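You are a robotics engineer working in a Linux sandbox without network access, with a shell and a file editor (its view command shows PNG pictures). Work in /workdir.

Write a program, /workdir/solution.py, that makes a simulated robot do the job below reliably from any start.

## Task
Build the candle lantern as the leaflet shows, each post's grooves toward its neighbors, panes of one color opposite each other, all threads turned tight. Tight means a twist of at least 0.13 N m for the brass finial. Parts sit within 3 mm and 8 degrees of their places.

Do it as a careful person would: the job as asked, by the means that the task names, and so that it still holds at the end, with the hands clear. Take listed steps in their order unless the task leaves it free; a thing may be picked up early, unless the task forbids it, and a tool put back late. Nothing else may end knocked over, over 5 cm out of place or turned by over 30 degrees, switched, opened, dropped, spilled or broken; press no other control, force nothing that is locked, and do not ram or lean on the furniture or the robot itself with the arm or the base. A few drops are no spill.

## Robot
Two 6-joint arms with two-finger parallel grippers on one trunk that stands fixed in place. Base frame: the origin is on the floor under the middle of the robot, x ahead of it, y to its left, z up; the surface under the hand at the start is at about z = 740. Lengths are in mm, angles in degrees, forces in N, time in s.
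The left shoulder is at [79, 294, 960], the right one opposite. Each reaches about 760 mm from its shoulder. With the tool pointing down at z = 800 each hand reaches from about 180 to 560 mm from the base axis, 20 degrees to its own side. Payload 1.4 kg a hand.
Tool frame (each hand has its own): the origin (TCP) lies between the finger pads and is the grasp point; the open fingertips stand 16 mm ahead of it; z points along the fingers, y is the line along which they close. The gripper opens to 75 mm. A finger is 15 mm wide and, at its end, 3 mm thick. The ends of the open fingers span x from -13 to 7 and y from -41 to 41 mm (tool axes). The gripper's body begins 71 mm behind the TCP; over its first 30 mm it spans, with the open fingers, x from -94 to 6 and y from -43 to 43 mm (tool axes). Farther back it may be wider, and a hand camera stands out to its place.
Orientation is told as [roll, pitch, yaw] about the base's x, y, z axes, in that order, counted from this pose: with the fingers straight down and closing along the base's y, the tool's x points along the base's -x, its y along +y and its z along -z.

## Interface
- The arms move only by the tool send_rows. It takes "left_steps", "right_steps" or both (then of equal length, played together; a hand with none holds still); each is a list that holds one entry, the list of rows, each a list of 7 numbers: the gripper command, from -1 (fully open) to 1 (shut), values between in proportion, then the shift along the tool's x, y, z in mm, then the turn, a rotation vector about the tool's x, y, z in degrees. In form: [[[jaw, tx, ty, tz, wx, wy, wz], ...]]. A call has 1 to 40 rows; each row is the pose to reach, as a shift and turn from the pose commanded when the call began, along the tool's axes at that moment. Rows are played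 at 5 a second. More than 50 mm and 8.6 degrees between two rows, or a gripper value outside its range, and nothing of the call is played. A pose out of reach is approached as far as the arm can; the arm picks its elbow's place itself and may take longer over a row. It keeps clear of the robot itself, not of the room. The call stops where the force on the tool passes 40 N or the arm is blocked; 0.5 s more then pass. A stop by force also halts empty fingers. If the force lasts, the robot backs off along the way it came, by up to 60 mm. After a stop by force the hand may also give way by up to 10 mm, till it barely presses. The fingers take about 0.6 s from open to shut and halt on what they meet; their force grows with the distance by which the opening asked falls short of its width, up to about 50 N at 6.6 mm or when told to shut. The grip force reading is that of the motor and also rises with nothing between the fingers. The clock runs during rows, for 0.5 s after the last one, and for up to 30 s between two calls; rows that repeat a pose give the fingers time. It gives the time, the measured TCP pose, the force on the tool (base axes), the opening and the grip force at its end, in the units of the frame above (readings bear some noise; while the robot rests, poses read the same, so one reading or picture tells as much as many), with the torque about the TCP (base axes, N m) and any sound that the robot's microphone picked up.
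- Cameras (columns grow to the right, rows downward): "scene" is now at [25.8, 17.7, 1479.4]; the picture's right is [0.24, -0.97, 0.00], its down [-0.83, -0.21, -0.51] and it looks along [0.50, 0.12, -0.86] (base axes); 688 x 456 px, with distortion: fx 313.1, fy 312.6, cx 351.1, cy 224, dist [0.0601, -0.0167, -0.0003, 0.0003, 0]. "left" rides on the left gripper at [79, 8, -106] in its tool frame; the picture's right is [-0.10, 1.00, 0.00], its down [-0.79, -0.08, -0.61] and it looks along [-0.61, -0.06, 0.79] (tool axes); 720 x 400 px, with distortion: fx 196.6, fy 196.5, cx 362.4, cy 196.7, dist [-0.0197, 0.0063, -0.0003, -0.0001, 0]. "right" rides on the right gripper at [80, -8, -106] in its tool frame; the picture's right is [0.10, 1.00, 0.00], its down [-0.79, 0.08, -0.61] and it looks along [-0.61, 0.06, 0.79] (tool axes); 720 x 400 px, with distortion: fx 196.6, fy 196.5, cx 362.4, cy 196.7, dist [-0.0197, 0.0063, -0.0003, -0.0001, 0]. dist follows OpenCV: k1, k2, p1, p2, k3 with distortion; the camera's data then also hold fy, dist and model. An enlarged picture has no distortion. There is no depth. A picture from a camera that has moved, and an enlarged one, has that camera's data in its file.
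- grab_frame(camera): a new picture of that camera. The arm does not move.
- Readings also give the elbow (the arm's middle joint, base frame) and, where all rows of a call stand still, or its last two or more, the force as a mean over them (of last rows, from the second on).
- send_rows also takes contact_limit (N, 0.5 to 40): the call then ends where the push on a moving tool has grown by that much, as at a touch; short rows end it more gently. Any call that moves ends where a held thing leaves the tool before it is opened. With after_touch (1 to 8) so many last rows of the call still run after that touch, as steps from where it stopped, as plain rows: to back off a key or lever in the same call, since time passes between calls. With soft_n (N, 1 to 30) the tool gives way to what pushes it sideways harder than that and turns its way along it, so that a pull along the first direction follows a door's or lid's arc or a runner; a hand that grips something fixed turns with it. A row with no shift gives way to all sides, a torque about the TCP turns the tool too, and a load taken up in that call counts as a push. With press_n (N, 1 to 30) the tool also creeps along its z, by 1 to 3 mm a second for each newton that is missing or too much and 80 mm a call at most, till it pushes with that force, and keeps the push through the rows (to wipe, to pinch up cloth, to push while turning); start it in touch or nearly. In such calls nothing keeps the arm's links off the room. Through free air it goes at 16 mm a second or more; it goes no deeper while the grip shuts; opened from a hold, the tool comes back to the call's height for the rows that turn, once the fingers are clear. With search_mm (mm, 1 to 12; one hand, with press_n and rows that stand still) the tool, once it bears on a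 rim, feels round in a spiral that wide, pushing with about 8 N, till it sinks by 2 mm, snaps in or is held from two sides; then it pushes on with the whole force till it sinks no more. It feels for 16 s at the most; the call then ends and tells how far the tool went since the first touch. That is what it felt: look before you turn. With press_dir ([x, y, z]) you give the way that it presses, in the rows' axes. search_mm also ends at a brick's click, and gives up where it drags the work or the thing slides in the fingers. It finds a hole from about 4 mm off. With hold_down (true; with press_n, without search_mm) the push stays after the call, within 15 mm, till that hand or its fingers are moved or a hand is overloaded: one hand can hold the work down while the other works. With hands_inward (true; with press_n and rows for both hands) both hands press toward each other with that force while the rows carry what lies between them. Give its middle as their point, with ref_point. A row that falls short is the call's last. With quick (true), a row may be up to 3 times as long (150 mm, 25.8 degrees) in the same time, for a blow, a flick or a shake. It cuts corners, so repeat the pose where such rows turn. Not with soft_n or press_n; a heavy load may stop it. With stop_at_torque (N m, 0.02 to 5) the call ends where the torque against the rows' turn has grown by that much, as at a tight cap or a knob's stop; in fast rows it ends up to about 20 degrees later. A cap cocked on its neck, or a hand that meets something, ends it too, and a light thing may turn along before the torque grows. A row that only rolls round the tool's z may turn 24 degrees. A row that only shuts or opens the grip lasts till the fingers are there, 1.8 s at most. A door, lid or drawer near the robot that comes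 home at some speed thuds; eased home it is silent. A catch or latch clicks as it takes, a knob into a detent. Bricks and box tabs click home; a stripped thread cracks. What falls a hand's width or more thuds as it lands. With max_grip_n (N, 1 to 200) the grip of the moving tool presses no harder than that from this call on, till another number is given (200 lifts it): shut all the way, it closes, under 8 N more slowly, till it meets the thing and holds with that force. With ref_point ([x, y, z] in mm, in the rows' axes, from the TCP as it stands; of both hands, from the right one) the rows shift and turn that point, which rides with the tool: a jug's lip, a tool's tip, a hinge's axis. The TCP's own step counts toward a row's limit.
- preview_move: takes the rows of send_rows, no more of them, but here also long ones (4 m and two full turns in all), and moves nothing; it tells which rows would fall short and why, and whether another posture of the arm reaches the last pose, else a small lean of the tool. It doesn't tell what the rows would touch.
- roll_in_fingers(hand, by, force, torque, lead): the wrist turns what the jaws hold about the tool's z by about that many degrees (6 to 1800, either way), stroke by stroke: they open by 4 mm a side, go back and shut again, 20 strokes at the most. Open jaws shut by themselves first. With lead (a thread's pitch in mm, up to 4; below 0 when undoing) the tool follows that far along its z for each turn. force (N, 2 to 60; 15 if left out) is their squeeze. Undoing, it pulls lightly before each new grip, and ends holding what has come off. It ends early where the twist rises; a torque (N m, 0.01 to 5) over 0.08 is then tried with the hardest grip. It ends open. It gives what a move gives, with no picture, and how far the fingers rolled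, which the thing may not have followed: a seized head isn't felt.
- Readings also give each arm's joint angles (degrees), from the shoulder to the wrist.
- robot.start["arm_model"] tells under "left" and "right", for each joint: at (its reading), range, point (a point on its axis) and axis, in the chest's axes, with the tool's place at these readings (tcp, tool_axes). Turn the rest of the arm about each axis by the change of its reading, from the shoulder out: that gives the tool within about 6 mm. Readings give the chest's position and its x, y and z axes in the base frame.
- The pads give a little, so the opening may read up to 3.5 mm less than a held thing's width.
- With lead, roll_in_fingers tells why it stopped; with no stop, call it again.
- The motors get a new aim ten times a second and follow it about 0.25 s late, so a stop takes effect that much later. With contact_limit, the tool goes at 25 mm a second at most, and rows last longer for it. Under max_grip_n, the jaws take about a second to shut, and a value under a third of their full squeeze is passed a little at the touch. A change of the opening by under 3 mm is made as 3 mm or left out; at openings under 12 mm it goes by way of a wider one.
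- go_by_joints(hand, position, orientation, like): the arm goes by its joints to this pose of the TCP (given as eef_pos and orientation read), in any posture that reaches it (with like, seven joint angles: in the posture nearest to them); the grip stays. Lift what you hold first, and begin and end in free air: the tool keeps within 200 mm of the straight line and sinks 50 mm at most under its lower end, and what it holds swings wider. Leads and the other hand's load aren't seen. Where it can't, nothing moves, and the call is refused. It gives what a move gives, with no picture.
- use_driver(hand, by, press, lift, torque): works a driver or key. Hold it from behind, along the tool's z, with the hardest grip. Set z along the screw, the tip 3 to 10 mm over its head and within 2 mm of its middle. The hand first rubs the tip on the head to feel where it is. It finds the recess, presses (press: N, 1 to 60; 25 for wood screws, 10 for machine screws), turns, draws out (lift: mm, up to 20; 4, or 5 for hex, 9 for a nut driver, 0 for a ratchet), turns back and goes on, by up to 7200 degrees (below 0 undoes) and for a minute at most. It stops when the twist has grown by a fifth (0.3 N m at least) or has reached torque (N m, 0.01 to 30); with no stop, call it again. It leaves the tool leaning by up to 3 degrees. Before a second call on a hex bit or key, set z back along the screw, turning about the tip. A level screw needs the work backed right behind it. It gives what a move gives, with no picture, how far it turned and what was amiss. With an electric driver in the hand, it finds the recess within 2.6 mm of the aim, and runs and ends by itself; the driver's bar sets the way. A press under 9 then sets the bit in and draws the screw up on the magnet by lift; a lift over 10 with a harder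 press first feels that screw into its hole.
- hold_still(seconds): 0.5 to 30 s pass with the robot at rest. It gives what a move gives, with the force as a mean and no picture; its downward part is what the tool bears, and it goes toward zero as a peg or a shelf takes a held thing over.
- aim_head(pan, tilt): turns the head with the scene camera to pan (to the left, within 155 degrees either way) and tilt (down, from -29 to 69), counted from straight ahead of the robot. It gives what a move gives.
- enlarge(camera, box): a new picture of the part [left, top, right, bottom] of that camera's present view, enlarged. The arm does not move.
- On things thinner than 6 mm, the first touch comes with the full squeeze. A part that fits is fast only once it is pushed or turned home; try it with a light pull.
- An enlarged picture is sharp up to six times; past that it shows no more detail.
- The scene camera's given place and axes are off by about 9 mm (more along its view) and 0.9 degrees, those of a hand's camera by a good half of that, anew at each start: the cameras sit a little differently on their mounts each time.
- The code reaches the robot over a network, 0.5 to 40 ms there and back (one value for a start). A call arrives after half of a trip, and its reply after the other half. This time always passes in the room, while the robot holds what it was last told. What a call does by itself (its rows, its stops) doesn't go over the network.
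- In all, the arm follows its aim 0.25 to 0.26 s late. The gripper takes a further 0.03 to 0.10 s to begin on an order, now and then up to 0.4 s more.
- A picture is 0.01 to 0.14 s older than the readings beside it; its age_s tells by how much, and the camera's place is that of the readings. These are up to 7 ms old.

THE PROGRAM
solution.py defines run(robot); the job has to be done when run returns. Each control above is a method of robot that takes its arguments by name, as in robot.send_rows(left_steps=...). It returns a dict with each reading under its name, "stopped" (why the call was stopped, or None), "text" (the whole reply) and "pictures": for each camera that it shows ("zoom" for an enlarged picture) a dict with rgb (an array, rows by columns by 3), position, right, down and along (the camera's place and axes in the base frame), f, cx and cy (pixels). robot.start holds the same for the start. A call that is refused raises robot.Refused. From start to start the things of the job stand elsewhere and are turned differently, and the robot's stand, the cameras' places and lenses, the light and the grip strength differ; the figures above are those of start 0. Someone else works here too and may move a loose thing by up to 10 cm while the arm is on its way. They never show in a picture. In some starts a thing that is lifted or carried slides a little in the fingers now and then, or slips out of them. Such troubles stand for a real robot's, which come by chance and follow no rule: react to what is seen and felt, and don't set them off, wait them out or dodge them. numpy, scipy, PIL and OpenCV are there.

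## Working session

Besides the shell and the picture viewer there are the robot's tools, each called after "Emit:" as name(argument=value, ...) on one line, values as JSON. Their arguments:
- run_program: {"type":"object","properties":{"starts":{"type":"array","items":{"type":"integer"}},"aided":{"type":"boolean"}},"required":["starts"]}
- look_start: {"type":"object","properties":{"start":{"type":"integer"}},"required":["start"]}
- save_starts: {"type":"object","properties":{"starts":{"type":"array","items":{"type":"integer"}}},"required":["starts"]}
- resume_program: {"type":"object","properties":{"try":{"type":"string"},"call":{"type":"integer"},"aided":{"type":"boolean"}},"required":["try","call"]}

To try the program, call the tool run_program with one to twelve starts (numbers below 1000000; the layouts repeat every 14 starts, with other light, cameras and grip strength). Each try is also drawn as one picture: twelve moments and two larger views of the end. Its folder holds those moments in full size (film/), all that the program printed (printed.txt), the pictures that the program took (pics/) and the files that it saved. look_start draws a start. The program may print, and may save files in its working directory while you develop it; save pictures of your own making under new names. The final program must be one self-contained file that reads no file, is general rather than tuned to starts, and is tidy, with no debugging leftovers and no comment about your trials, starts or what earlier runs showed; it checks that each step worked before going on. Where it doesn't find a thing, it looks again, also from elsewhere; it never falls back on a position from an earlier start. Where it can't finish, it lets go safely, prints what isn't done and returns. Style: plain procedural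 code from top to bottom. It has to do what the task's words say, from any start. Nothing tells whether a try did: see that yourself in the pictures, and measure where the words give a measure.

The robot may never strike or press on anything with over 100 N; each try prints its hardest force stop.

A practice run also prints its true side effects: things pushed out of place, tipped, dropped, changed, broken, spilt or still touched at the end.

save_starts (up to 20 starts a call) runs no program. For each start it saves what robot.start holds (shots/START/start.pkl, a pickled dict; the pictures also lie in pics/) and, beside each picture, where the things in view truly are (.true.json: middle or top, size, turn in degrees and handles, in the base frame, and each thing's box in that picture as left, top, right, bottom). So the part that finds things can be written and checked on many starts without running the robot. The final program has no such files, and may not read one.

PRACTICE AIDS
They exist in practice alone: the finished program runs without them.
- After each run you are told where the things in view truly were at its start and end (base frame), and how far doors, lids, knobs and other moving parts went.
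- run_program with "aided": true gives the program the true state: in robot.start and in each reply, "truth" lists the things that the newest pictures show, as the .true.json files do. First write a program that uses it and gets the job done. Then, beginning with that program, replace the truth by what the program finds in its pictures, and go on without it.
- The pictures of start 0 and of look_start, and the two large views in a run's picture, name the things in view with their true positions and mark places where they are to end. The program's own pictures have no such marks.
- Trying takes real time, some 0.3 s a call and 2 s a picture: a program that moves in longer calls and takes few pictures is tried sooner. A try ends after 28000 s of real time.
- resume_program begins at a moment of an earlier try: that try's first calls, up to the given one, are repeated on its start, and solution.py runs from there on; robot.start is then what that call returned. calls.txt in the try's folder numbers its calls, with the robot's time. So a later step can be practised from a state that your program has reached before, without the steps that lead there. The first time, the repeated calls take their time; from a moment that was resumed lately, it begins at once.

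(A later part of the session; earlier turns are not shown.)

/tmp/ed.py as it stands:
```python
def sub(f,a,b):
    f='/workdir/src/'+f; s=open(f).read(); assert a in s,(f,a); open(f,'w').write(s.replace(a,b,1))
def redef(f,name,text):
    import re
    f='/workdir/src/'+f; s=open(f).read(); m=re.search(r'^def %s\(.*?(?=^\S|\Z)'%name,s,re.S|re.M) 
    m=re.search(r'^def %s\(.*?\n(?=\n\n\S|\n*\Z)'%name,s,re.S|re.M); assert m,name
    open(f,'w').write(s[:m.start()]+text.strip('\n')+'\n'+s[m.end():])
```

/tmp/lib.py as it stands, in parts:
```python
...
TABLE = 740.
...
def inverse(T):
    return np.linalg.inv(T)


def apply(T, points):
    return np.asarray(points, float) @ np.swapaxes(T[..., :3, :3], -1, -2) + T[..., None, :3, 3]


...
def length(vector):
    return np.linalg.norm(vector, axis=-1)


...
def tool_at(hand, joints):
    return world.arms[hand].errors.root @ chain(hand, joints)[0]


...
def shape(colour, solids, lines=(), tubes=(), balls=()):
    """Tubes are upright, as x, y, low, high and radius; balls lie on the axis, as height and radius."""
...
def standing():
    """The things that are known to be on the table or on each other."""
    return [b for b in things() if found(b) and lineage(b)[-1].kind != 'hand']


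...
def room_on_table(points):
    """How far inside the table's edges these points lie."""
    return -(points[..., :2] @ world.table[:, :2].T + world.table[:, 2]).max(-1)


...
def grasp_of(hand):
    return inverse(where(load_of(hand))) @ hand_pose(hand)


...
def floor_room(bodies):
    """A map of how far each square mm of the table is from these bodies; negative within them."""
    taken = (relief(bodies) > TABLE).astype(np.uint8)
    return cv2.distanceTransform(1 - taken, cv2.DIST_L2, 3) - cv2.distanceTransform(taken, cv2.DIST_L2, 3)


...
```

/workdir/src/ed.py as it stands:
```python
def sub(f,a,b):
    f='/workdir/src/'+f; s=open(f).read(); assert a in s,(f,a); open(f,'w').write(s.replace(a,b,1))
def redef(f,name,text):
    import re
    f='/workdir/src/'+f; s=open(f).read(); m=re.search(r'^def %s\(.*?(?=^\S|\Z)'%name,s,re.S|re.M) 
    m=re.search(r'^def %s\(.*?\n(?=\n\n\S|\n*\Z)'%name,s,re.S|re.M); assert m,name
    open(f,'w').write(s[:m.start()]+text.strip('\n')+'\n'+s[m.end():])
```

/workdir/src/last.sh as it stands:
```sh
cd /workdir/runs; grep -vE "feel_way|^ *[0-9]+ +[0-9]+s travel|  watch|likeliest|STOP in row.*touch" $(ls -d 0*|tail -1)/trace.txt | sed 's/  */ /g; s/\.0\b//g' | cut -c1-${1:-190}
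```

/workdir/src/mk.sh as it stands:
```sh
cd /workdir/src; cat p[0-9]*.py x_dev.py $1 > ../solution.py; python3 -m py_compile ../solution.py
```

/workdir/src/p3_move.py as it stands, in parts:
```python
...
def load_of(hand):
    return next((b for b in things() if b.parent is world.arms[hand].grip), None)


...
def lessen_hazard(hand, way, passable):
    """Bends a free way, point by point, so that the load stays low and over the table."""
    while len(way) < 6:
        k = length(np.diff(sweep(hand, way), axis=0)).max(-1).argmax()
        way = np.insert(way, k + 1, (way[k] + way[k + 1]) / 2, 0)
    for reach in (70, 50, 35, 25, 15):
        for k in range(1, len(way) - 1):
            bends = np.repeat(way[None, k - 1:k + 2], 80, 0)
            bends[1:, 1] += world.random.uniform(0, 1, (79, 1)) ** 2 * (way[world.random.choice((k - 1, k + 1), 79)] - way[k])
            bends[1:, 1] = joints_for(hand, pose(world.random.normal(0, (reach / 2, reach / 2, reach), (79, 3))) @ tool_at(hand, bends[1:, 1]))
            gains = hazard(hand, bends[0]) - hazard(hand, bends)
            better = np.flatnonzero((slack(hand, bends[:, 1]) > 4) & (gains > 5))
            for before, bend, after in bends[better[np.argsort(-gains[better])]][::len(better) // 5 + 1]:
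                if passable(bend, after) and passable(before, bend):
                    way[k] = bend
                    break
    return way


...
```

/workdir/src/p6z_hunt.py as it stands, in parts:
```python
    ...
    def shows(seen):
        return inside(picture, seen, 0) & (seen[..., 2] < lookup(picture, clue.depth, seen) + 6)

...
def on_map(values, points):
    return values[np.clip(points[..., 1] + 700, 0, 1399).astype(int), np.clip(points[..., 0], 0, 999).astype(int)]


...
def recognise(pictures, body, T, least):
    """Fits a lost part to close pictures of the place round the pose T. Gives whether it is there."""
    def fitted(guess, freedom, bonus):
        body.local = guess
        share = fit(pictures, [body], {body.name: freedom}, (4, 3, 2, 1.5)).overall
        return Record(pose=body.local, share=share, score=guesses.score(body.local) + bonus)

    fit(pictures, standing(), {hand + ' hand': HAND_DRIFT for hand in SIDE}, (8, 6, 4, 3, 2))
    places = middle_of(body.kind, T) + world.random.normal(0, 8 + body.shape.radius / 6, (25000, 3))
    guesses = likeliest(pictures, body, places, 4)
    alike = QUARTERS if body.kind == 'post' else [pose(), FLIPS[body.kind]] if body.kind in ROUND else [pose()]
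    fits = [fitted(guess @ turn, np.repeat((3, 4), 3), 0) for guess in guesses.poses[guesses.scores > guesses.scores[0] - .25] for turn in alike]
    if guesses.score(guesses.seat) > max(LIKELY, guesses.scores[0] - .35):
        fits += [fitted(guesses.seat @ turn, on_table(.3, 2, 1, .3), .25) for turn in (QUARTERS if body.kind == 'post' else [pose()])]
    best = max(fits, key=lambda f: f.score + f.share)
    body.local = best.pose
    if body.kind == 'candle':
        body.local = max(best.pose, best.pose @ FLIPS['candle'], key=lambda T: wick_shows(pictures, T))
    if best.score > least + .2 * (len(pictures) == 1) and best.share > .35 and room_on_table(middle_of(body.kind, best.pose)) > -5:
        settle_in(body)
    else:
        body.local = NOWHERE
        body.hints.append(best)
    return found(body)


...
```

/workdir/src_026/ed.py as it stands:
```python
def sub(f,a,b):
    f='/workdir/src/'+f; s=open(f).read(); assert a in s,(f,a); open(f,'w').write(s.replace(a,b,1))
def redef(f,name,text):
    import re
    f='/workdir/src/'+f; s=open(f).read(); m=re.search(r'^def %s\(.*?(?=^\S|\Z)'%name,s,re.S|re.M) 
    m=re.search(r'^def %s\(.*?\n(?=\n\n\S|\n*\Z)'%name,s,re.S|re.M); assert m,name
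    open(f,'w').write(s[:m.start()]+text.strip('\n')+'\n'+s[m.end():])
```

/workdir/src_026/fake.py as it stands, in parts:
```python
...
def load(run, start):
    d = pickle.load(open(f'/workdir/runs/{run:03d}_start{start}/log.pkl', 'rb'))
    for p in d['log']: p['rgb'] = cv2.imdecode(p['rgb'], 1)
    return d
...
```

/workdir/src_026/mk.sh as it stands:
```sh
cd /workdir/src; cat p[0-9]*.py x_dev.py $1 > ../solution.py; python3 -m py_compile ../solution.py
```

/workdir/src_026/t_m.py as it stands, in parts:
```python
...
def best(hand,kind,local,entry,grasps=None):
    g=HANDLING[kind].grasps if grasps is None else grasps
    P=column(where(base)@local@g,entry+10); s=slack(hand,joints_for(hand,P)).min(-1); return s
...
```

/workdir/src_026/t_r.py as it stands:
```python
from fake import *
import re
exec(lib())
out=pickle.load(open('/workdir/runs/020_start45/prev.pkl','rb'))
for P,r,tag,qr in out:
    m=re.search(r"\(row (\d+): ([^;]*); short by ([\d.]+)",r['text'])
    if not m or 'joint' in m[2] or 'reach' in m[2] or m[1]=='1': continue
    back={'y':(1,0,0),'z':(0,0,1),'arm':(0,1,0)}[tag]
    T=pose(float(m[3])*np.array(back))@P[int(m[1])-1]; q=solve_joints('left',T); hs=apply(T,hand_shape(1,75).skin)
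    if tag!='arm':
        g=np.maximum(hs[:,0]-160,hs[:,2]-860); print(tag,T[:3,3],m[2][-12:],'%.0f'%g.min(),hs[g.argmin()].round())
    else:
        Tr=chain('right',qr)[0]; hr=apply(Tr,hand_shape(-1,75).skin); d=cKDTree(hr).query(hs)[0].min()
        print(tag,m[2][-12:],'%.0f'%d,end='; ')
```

Emit:
resume_program(try="050_start118", call=399)

```text
start 118: the program ran to its end; ended at 733 s after 117 calls; force stops 0; side effects: none; picture: runs/056_start118/film.png
truly, at the start (base frame, mm): lantern base middle [385.0, 245.0, 820.0], turned -3.0 degrees; grooved post middle [545.0, -7.0, 814.0], turned -93.0 degrees; grooved post middle [542.0, -57.0, 814.0], turned -93.0 degrees; grooved post middle [540.0, -107.0, 814.0], turned -93.0 degrees; grooved post middle [537.0, -157.0, 814.0], turned -93.0 degrees; candle cup middle [540.0, 168.0, 749.0], turned 8.0 degrees; pillar candle middle [520.0, 303.0, 774.0], turned 137.0 degrees; pink pane middle [356.0, 421.0, 808.0], turned -58.0 degrees; teal pane middle [432.0, 469.0, 808.0], turned -58.0 degrees; pink pane middle [398.0, 448.0, 808.0], turned -58.0 degrees; teal pane middle [474.0, 496.0, 808.0], turned -58.0 degrees; top frame middle [380.0, 42.0, 745.0], turned -119.0 degrees; brass finial middle [471.0, -175.0, 752.0], turned -176.0 degrees; brass finial middle [393.0, -123.0, 752.0], turned -155.0 degrees; brass finial middle [640.0, -149.0, 752.0], turned -151.0 degrees; brass finial middle [537.0, -299.0, 752.0], turned 43.0 degrees
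truly, at the end (base frame, mm): lantern base middle [312.0, 1.0, 820.0], turned -88.0 degrees; grooved post middle [545.0, -7.0, 814.0], turned -93.0 degrees; grooved post middle [542.0, -57.0, 814.0], turned -93.0 degrees; grooved post middle [364.0, -48.0, 818.0], turned -178.0 degrees; grooved post middle [263.0, -50.0, 818.0], turned 2.0 degrees; candle cup middle [313.0, 1.0, 765.0], turned -71.0 degrees; pillar candle middle [312.0, 2.0, 794.0], turned 69.0 degrees; pink pane middle [356.0, 421.0, 808.0], turned -58.0 degrees; teal pane middle [432.0, 469.0, 808.0], turned -58.0 degrees; pink pane middle [398.0, 448.0, 808.0], turned -58.0 degrees; teal pane middle [474.0, 496.0, 808.0], turned -58.0 degrees; top frame middle [352.0, -309.0, 745.0], turned 122.0 degrees; brass finial middle [480.0, -187.0, 752.0], turned 130.0 degrees; brass finial middle [393.0, -123.0, 752.0], turned -155.0 degrees; brass finial middle [640.0, -149.0, 752.0], turned -151.0 degrees; brass finial middle [537.0, -299.0, 752.0], turned 43.0 degrees
Trying again: the post 3 is not in sight
CRASH KeyError('enough')
```

```bash
cd /workdir/src; sh last.sh 170 | grep -v "feel_way\|travel\|watch\|STOP in row" | head -50
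```

```text
 399 564s persist fit_posts 
 399 564s regroup post 3 
 417 578s find_lost scene [('post 2', []), ('post 3', [])]
 426 604s recognise post 3 False TRUE []
 434 613s recognise post 2 True [ 532.6 -458.3 802. ] lean 0 None score 0.79 TRUE []
 442 624s recognise post 3 False TRUE []
 450 642s recognise post 3 True [277.2 -56.3 820.9] lean 0 base score 0.42 TRUE []
 452 658s carry post 3 right tilt 20 cost 0.6 to [ 50. 50. 15. 0. 0. 180.] real 504
 457 666s look r n2 base 0.94/671 post 3 0.93/336 drift 0.6/0.1 off 0.9 at [ 49.8 49.9 16. -0.1 -0. -179.5]
 462 673s take width 19.2
 466 675s look r n2 post 3 0.88/299 base 0.95/701 drift 0.9/0.1 off 0.4 slide [ -0.4 -0.2 -0.2 0.2 -160.3 0.1] miss [-0.3 -0.2 6.9 -0. 0.2 0.1]
 472 681s look r n2 base 0.96/672 post 3 0.94/362 drift 0.8/0.1 off 0.7 at [ 50.1 49.8 15.8 0.2 0. 179.9]
 472 681s carry post 2 right tilt 30 cost 0.9 to [-50. 50. 15. -0. -0. -90.] real 533
 477 689s look r n2 post 2 0.90/753 drift 1.4/0.1 off 1.1 at [ 532.3 -458.1 740. -0. -0. 0.6]
 482 696s take width 19.4
 490 709s look r n3 post 2 0.85/626 base 0.91/603 drift 0.9/0.2 off 0.5 slide [ -0.2 0.4 0.2 0.1 -149.9 -0.3] miss [ 2.7 -1.2 155.6 0. -0.2 0. ]
 496 713s look r n3 post 2 0.83/707 base 0.91/618 drift 0.5/0.2 off 0.7 slide [ -0.2 -0. 0.3 0. -150.1 0.4] miss [ -1.4 1.9 147.4 0.5 0.4 0.1]
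 502 716s look r n3 post 2 0.83/619 base 0.91/619 drift 0.4/0.1 off 0.2 slide [ -0. 0. 0.3 -0. -150. 0.2] miss [ -0.7 0.2 148.1 0.1 0.2 0.1]
 508 720s look r n3 post 2 0.82/703 base 0.91/609 drift 0.4/0.2 off 0.2 slide [ -0.1 -0. -0.1 0.3 -149.8 0.1] miss [ -0.6 0.2 136.2 0.2 0.2 -0. ]
 516 733s look r n3 base 0.89/726 post 2 0.83/694 drift 0.4/0.2 off 0.7 at [-50. 50.7 16. -0. -0. -90.8]
 516 733s carry post 0 left tilt 35 cost 1 to [-50. -50. 15. 0. 0. 0.] real 615
 516 733s CRASH Traceback (most recent call last):
 File "solution.py", line 3122, in run
 try: _run(robot)
 ~~~~^^^^^^^
 File "solution.py", line 3008, in run
 persist(step, *arguments)
 ~~~~~~~^^^^^^^^^^^^^^^^^^
 File "solution.py", line 3052, in g
 r = f(*a, **k)
 File "solution.py", line 2968, in persist
 if not (finish_carrying() or tidy_up() or step(*arguments)):
 ~~~~^^^^^^^^^^^^
 File "solution.py", line 2859, in fit_posts
 if not move_best(loose, targets(base, vacant(SEATS['post'], posts)[:, None] @ QUARTERS, ENTRY['post'], (0, 3, 4, 3))):
 ~~~~~~~~~^^^^^^^^^^^^^^^^^^^^^^^^^^^^^^^^^^^^^^^^^^^^^^^^^^^^^^^^^^^^^^^^^^^^^^^^^^^^^^^^^^^^^^^^^^^^^^^^^^^^^
 File "solution.py", line 2719, in move_best
 carry(body, goal, plan)
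 ~~~~~^^^^^^^^^^^^^^^^^^
 File "solution.py", line 3052, in g
 r = f(*a, **k)
 File "solution.py", line 3164, in carry
 if len(CNT) > 2: raise KeyError('enough')
 ^^^^^^^^^^^^^^^^^^^^^^^^
KeyError: 'enough'

 516 733s END real 615 cpu 37 MB 351
```

```bash
cd /workdir/src; python3 - <<'E'
import pickle
for d in ('/tmp','/tmp/old'):
    R=[o for p in (0,1) for o in pickle.load(open(f'{d}/rec_{p}.pkl','rb'))]
    print(d,[(o['run'][4:],o['call'],o['kind'],round(o['score'],2),round(float(o['share']),2),o['n']) for o in R if o['score']<.65+.2*(o['n']==1)<o['score']+max(o['share']-.55,0)])
E
cat > /tmp/e.py <<'E'
from ed import *
sub('p6z_hunt.py',"    if best.score > least + .2 * (len(pictures) == 1) and best.share > .35 and room","    merit = best.score + max(best.share - .55, 0) - .2 * (len(pictures) == 1)\n    if merit > least and best.share > .35 and room")
f='p3_move.py'
redef(f,'hazard','''
def hazard(hand, ways, room):
    """A cost for carrying the load through joint angles.

    It grows where the load would fall far if it slipped, or off the table, or among the things that the map room shows.
    """
    shares = np.linspace(0, 1, 6)[:, None]
    joints = ways[..., :-1, None, :] * (1 - shares) + ways[..., 1:, None, :] * shares
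    corners = apply(tool_at(hand, joints) @ inverse(grasp_of(hand)), load_of(hand).shape.box)
    middles, heights = corners.mean(-2), corners[..., 2].min(-1) - TABLE
    risks = 1 + np.maximum(heights - 75, 0) / 15 + np.maximum(70 - heights, 0) / 40
    risks += np.maximum(80 - room_on_table(middles), 0) / 5 + np.clip(40 - on_map(room, middles), 0, 90) / 12
    steps = length(np.diff(middles, axis=-2)) + np.abs(np.diff(joints, axis=-2)).max(-1)
    return (steps * (risks[..., 1:] + risks[..., :-1])).sum((-1, -2))
''')
sub(f,'''so that the load stays low and over the table."""
''','''so that the load stays low and over the bare table."""
    room = floor_room(standing())
''')
sub(f,"hazard(hand, bends[0]) - hazard(hand, bends)","hazard(hand, bends[0], room) - hazard(hand, bends, room)")
E
python3 - < /tmp/e.py; cat t_r.py | head -40
```

```text
/tmp [('start98', 256, 'candle', np.float64(0.53), 0.71, 3), ('start114', 576, 'pink pane', np.float64(0.58), 0.66, 3), ('start118', 655, 'post', np.float64(0.62), 0.82, 2)]
/tmp/old [('start118', 357, 'post', np.float64(0.63), 0.66, 3), ('start118', 489, 'post', np.float64(0.54), 0.8, 3), ('start118', 1254, 'post', np.float64(0.59), 0.7, 3), ('start118', 539, 'post', np.float64(0.62), 0.77, 3), ('start118', 655, 'post', np.float64(0.56), 0.69, 2)]
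# dry run with statistics of loaded routes
src=open('/workdir/src/t_n.py').read().replace("import resource\n","""import resource
_fr=find_route
def find_route(h,g,m):
    t=time.process_time(); r=_fr(h,g,m)
    if load_of(h):
        if r is None: world.q+=' NONE'; return r
        e=r; J=np.vstack([joint_steps(h,a,b,10) for a,b in zip(e,e[1:])]); C=apply(tool_at(h,J)@inverse(grasp_of(h)),load_of(h).shape.box); P=np.column_stack([C.mean(1)[:,:2],C[...,2].min(1)]); d=length(np.diff(P[:,:2],axis=0))
        world.q+='\\n   %s rows %d len %d high %d top %d edge %d cpu %.1f'%(load_of(h).kind,sum(len(joint_steps(h,a,b,30)) for a,b in zip(e,e[1:])),d.sum(),d[P[1:,2]>TABLE+120].sum(),P[:,2].max()-TABLE,room_on_table(P).min(),time.process_time()-t)
    return r
""").replace("world.o=''","world.o=world.q=''").replace("world.o,flush","world.o,world.q,flush").replace("rectangle(350,600,560,50)","rectangle(350,600,565,50)")
exec(src)
```

```bash
cd /workdir/src; (OMP_NUM_THREADS=1 timeout 560 python3 t_r.py 0 4 > /tmp/r0.txt 2>&1 &  OMP_NUM_THREADS=1 timeout 560 python3 t_r.py 8 13 > /tmp/r1.txt 2>&1; wait); cat /tmp/r0.txt /tmp/r1.txt | cut -c1-200 | awk '/rows/{printf "%s r%s h%s t%s e%s c%s | ", $1,$(NF-10),$(NF-6),$(NF-4),$(NF-2),$NF; next}{print ""; print}'
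```

```text
/tmp/lib.py:1593: RuntimeWarning: invalid value encountered in cast

  return values[np.clip(points[..., 1] + 700, 0, 1399).astype(int), np.clip(points[..., 0], 0, 999).astype(int)]

Traceback (most recent call last):

  File "/workdir/src/t_r.py", line 12, in <module>

    exec(src)

    ~~~~^^^^^

  File "<string>", line 40, in <module>

  File "/tmp/lib.py", line 2974, in persist

    if not (finish_carrying() or tidy_up() or step(*arguments)):

                                              ~~~~^^^^^^^^^^^^

  File "/tmp/lib.py", line 2808, in stand_base

    insist(move_best([base], targets(None, pose(world.site) @ QUARTERS)), 'move the %s', base)

           ~~~~~~~~~^^^^^^^^^^^^^^^^^^^^^^^^^^^^^^^^^^^^^^^^^^^^^^^^^^^^

  File "/tmp/lib.py", line 2725, in move_best

    carry(body, goal, plan)

    ~~~~~^^^^^^^^^^^^^^^^^^

  File "<string>", line 11, in carry

  File "/tmp/lib.py", line 2296, in carry

    travel(hand, joints_for(hand, over(hand, goal, target, hover)))

    ~~~~~~^^^^^^^^^^^^^^^^^^^^^^^^^^^^^^^^^^^^^^^^^^^^^^^^^^^^^^^^^

  File "/tmp/lib.py", line 775, in travel

    if not (try_travel(hand, goal, 22) or try_travel(hand, goal, 12)):

            ~~~~~~~~~~^^^^^^^^^^^^^^^^

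  File "/tmp/lib.py", line 761, in try_travel

    route = None if np.isnan(goal).any() else find_route(hand, goal, margin)

                                              ~~~~~~~~~~^^^^^^^^^^^^^^^^^^^^

  File "<string>", line 21, in find_route

  File "/tmp/lib.py", line 747, in find_route

    return lessen_hazard(hand, way, passable) if way is not None and load_of(hand) else way

           ~~~~~~~~~~~~~^^^^^^^^^^^^^^^^^^^^^

  File "/tmp/lib.py", line 692, in lessen_hazard

    gains = hazard(hand, bends[0], room) - hazard(hand, bends, room)

                                           ~~~~~~^^^^^^^^^^^^^^^^^^^

  File "/tmp/lib.py", line 676, in hazard

    risks += np.maximum(80 - room_on_table(middles), 0) / 5 + np.clip(40 - on_map(room, middles), 0, 90) / 12

                                                                           ~~~~~~^^^^^^^^^^^^^^^

  File "/tmp/lib.py", line 1593, in on_map

    return values[np.clip(points[..., 1] + 700, 0, 1399).astype(int), np.clip(points[..., 0], 0, 999).astype(int)]

           ~~~~~~^^^^^^^^^^^^^^^^^^^^^^^^^^^^^^^^^^^^^^^^^^^^^^^^^^^^^^^^^^^^^^^^^^^^^^^^^^^^^^^^^^^^^^^^^^^^^^^^^

IndexError: index -9223372036854775808 is out of bounds for axis 0 with size 1400

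/tmp/lib.py:1593: RuntimeWarning: invalid value encountered in cast

  return values[np.clip(points[..., 1] + 700, 0, 1399).astype(int), np.clip(points[..., 0], 0, 999).astype(int)]

Traceback (most recent call last):

  File "/workdir/src/t_r.py", line 12, in <module>

    exec(src)

    ~~~~^^^^^

  File "<string>", line 40, in <module>

  File "/tmp/lib.py", line 2974, in persist

    if not (finish_carrying() or tidy_up() or step(*arguments)):

                                              ~~~~^^^^^^^^^^^^

  File "/tmp/lib.py", line 2806, in stand_base

    insist(set_aside(body), 'set the %s aside', body)

           ~~~~~~~~~^^^^^^

  File "/tmp/lib.py", line 2772, in set_aside

    return len(places) and move_best([body], targets(None, poses, costs=costs[:, None, None] + lean_of(poses) / 15 + 2 * awkward * (lean_of(poses) > 60)))

                           ~~~~~~~~~^^^^^^^^^^^^^^^^^^^^^^^^^^^^^^^^^^^^^^^^^^^^^^^^^^^^^^^^^^^^^^^^^^^^^^^^^^^^^^^^^^^^^^^^^^^^^^^^^^^^^^^^^^^^^^^^^^^^^^

  File "/tmp/lib.py", line 2725, in move_best

    carry(body, goal, plan)

    ~~~~~^^^^^^^^^^^^^^^^^^

  File "<string>", line 11, in carry

  File "/tmp/lib.py", line 2296, in carry

    travel(hand, joints_for(hand, over(hand, goal, target, hover)))

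    ~~~~~~^^^^^^^^^^^^^^^^^^^^^^^^^^^^^^^^^^^^^^^^^^^^^^^^^^^^^^^^^

  File "/tmp/lib.py", line 775, in travel

    if not (try_travel(hand, goal, 22) or try_travel(hand, goal, 12)):

            ~~~~~~~~~~^^^^^^^^^^^^^^^^

  File "/tmp/lib.py", line 761, in try_travel

    route = None if np.isnan(goal).any() else find_route(hand, goal, margin)

                                              ~~~~~~~~~~^^^^^^^^^^^^^^^^^^^^

  File "<string>", line 21, in find_route

  File "/tmp/lib.py", line 747, in find_route

    return lessen_hazard(hand, way, passable) if way is not None and load_of(hand) else way

           ~~~~~~~~~~~~~^^^^^^^^^^^^^^^^^^^^^

  File "/tmp/lib.py", line 692, in lessen_hazard

    gains = hazard(hand, bends[0], room) - hazard(hand, bends, room)

                                           ~~~~~~^^^^^^^^^^^^^^^^^^^

  File "/tmp/lib.py", line 676, in hazard

    risks += np.maximum(80 - room_on_table(middles), 0) / 5 + np.clip(40 - on_map(room, middles), 0, 90) / 12

                                                                           ~~~~~~^^^^^^^^^^^^^^^

  File "/tmp/lib.py", line 1593, in on_map

    return values[np.clip(points[..., 1] + 700, 0, 1399).astype(int), np.clip(points[..., 0], 0, 999).astype(int)]

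           ~~~~~~^^^^^^^^^^^^^^^^^^^^^^^^^^^^^^^^^^^^^^^^^^^^^^^^^^^^^^^^^^^^^^^^^^^^^^^^^^^^^^^^^^^^^^^^^^^^^^^^^

IndexError: index -9223372036854775808 is out of bounds for axis 0 with size 1400
```

```bash
cd /workdir/src; cat > /tmp/e.py <<'E'
from ed import *
redef('p6z_hunt.py','on_map','''
def on_map(values, points):
    x, y = np.moveaxis(np.nan_to_num(points[..., :2]), -1, 0)
    return values[np.clip(y + 700, 0, 1399).astype(int), np.clip(x, 0, 999).astype(int)]
''')
E
python3 - < /tmp/e.py; (OMP_NUM_THREADS=1 timeout 560 python3 t_r.py 0 4 > /tmp/r0.txt 2>&1 &  OMP_NUM_THREADS=1 timeout 560 python3 t_r.py 8 13 > /tmp/r1.txt 2>&1; wait); cat /tmp/r0.txt /tmp/r1.txt | cut -c1-200 | awk '/ rows /{printf "%s r%s h%s t%s e%s c%s | ", $1,$(NF-10),$(NF-6),$(NF-4),$(NF-2),$NF; next}{print ""; print}' | head -30
```

```text
L0 [330.   0.] 30s sim 620 164MB  fr:r10/4^ ba:l20/0^ cu:l25/3(304 0.8) ca:l30/1(320 0.8) po:r30/1(259 0.8) po:l35/1(246 1.0) po:l45/1(216 0.8) po:r35/4(309 0.8) po:r20/1* pi:l25/0(286 0.7) pi:l35/1(2
frame r22 h0 t72 e125 c0.2 | base r13 h0 t74 e115 c0.3 | cup r21 h152 t200 e115 c0.4 | candle r13 h115 t193 e111 c0.6 | post r17 h119 t182 e65 c0.4 | post r16 h88 t180 e65 c0.3 | post r18 h65 t178 e165 c0.4 | post r15 h92 t184 e164 c0.4 | pink r20 h229 t177 e65 c0.5 | pink r20 h82 t178 e126 c0.5 | teal r24 h64 t178 e115 c0.3 | teal r28 h183 t192 e115 c0.6 | frame r21 h227 t189 e114 c0.4 | finial r21 h207 t193 e64 c0.6 | finial r11 h104 t193 e165 c0.3 | finial r19 h255 t194 e64 c0.7 | finial r20 h166 t193 e165 c0.4 | 
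L4 [300.   0.] 27s sim 646 184MB  fr:r10/4^ ba:l20/0^ cu:l25/3(295 0.9) ca:l30/1(304 0.9) po:r25/1(254 0.4) po:r25/1(267 0.6) po:l35/1(244 0.8) po:r30/4(276 1.0) po:l20/1* pi:l25/0(274 0.7) pi:l35/1(2
frame r19 h0 t74 e124 c0.8 | base r17 h0 t75 e85 c0.5 | cup r14 h164 t187 e84 c0.4 | candle r19 h126 t197 e84 c0.4 | post r14 h165 t182 e35 c0.5 | post r18 h98 t178 e34 c0.4 | post r15 h63 t175 e135 c0.4 | post r18 h88 t181 e128 c0.3 | pink r29 h150 t184 e35 c0.3 | pink r30 h123 t186 e134 c0.3 | teal r23 h72 t177 e84 c0.3 | teal r25 h184 t186 e84 c0.3 | frame r20 h243 t182 e84 c0.4 | finial r16 h99 t193 e134 c0.3 | finial r19 h241 t207 e34 c0.4 | finial r18 h215 t193 e35 c0.4 | finial r14 h89 t193 e133 c0.2 | 
L8 [390. -20.] 33s sim 648 169MB  fi:l15/3^ ba:l20/0^ cu:l25/2(325 0.7) ca:l30/1(309 0.9) po:r30/1(294 0.9) po:r35/1(253 0.8) po:r40/1(247 1.0) po:r30/4(254 1.0) po:r20/1* pi:l60/4(227 1.0) ra:l55/5* 
finial r8 h0 t38 e101 c0.1 | base r5 h0 t67 e109 c0.1 | cup r17 h139 t190 e77 c0.6 | candle r13 h141 t189 e109 c0.3 | post r17 h191 t182 e38 c0.6 | post r22 h71 t176 e107 c0.4 | post r21 h197 t180 e110 c0.3 | post r14 h69 t180 e180 c0.2 | pink r26 h197 t200 e73 c0.6 | pink r20 h113 t176 e77 c0.8 | teal r12 h90 t173 e70 c0.6 | teal r16 h145 t186 e143 c0.5 | frame r15 h208 t185 e109 c0.6 | finial r18 h232 t193 e86 c0.8 | finial r26 h201 t193 e38 c0.6 | finial r18 h113 t193 e107 c0.4 | finial r13 h107 t193 e174 c0.4 | 
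L13 [330.   0.] 33s sim 681 169MB  cu:l20/2^ fi:l15/4^ ba:r20/0^ cu:l25/2(286 0.8) ca:l30/2(334 0.8) po:r25/1(223 0.5) po:r40/1(261 0.8) po:r35/4(267 0.8) po:r20/1* po:r40/4(274 1.0) po:l20/1* pi:l25/
cup r20 h0 t77 e54 c0.9 | finial r12 h0 t72 e142 c0.4 | base r8 h0 t72 e114 c0.1 | cup r22 h336 t189 e70 c0.8 | candle r17 h59 t172 e114 c0.2 | post r18 h131 t198 e64 c0.4 | post r21 h170 t186 e65 c0.3 | post r20 h102 t183 e164 c0.3 | post r21 h138 t191 e164 c0.3 | pink r29 h128 t185 e64 c0.5 | pink r27 h133 t175 e105 c0.4 | teal r16 h99 t184 e114 c0.3 | teal r20 h175 t183 e115 c0.4 | frame r15 h200 t185 e114 c0.6 | finial r18 h96 t193 e142 c0.2 | finial r28 h197 t197 e64 c0.4 | finial r17 h223 t194 e65 c0.6 | finial r25 h185 t203 e124 c0.4 | 
```

```bash
cd /workdir/src; sh mk.sh e_drop.py; python3 -c "import ast;ast.parse(open('/workdir/solution.py').read())"
```

```text
(no output)
```

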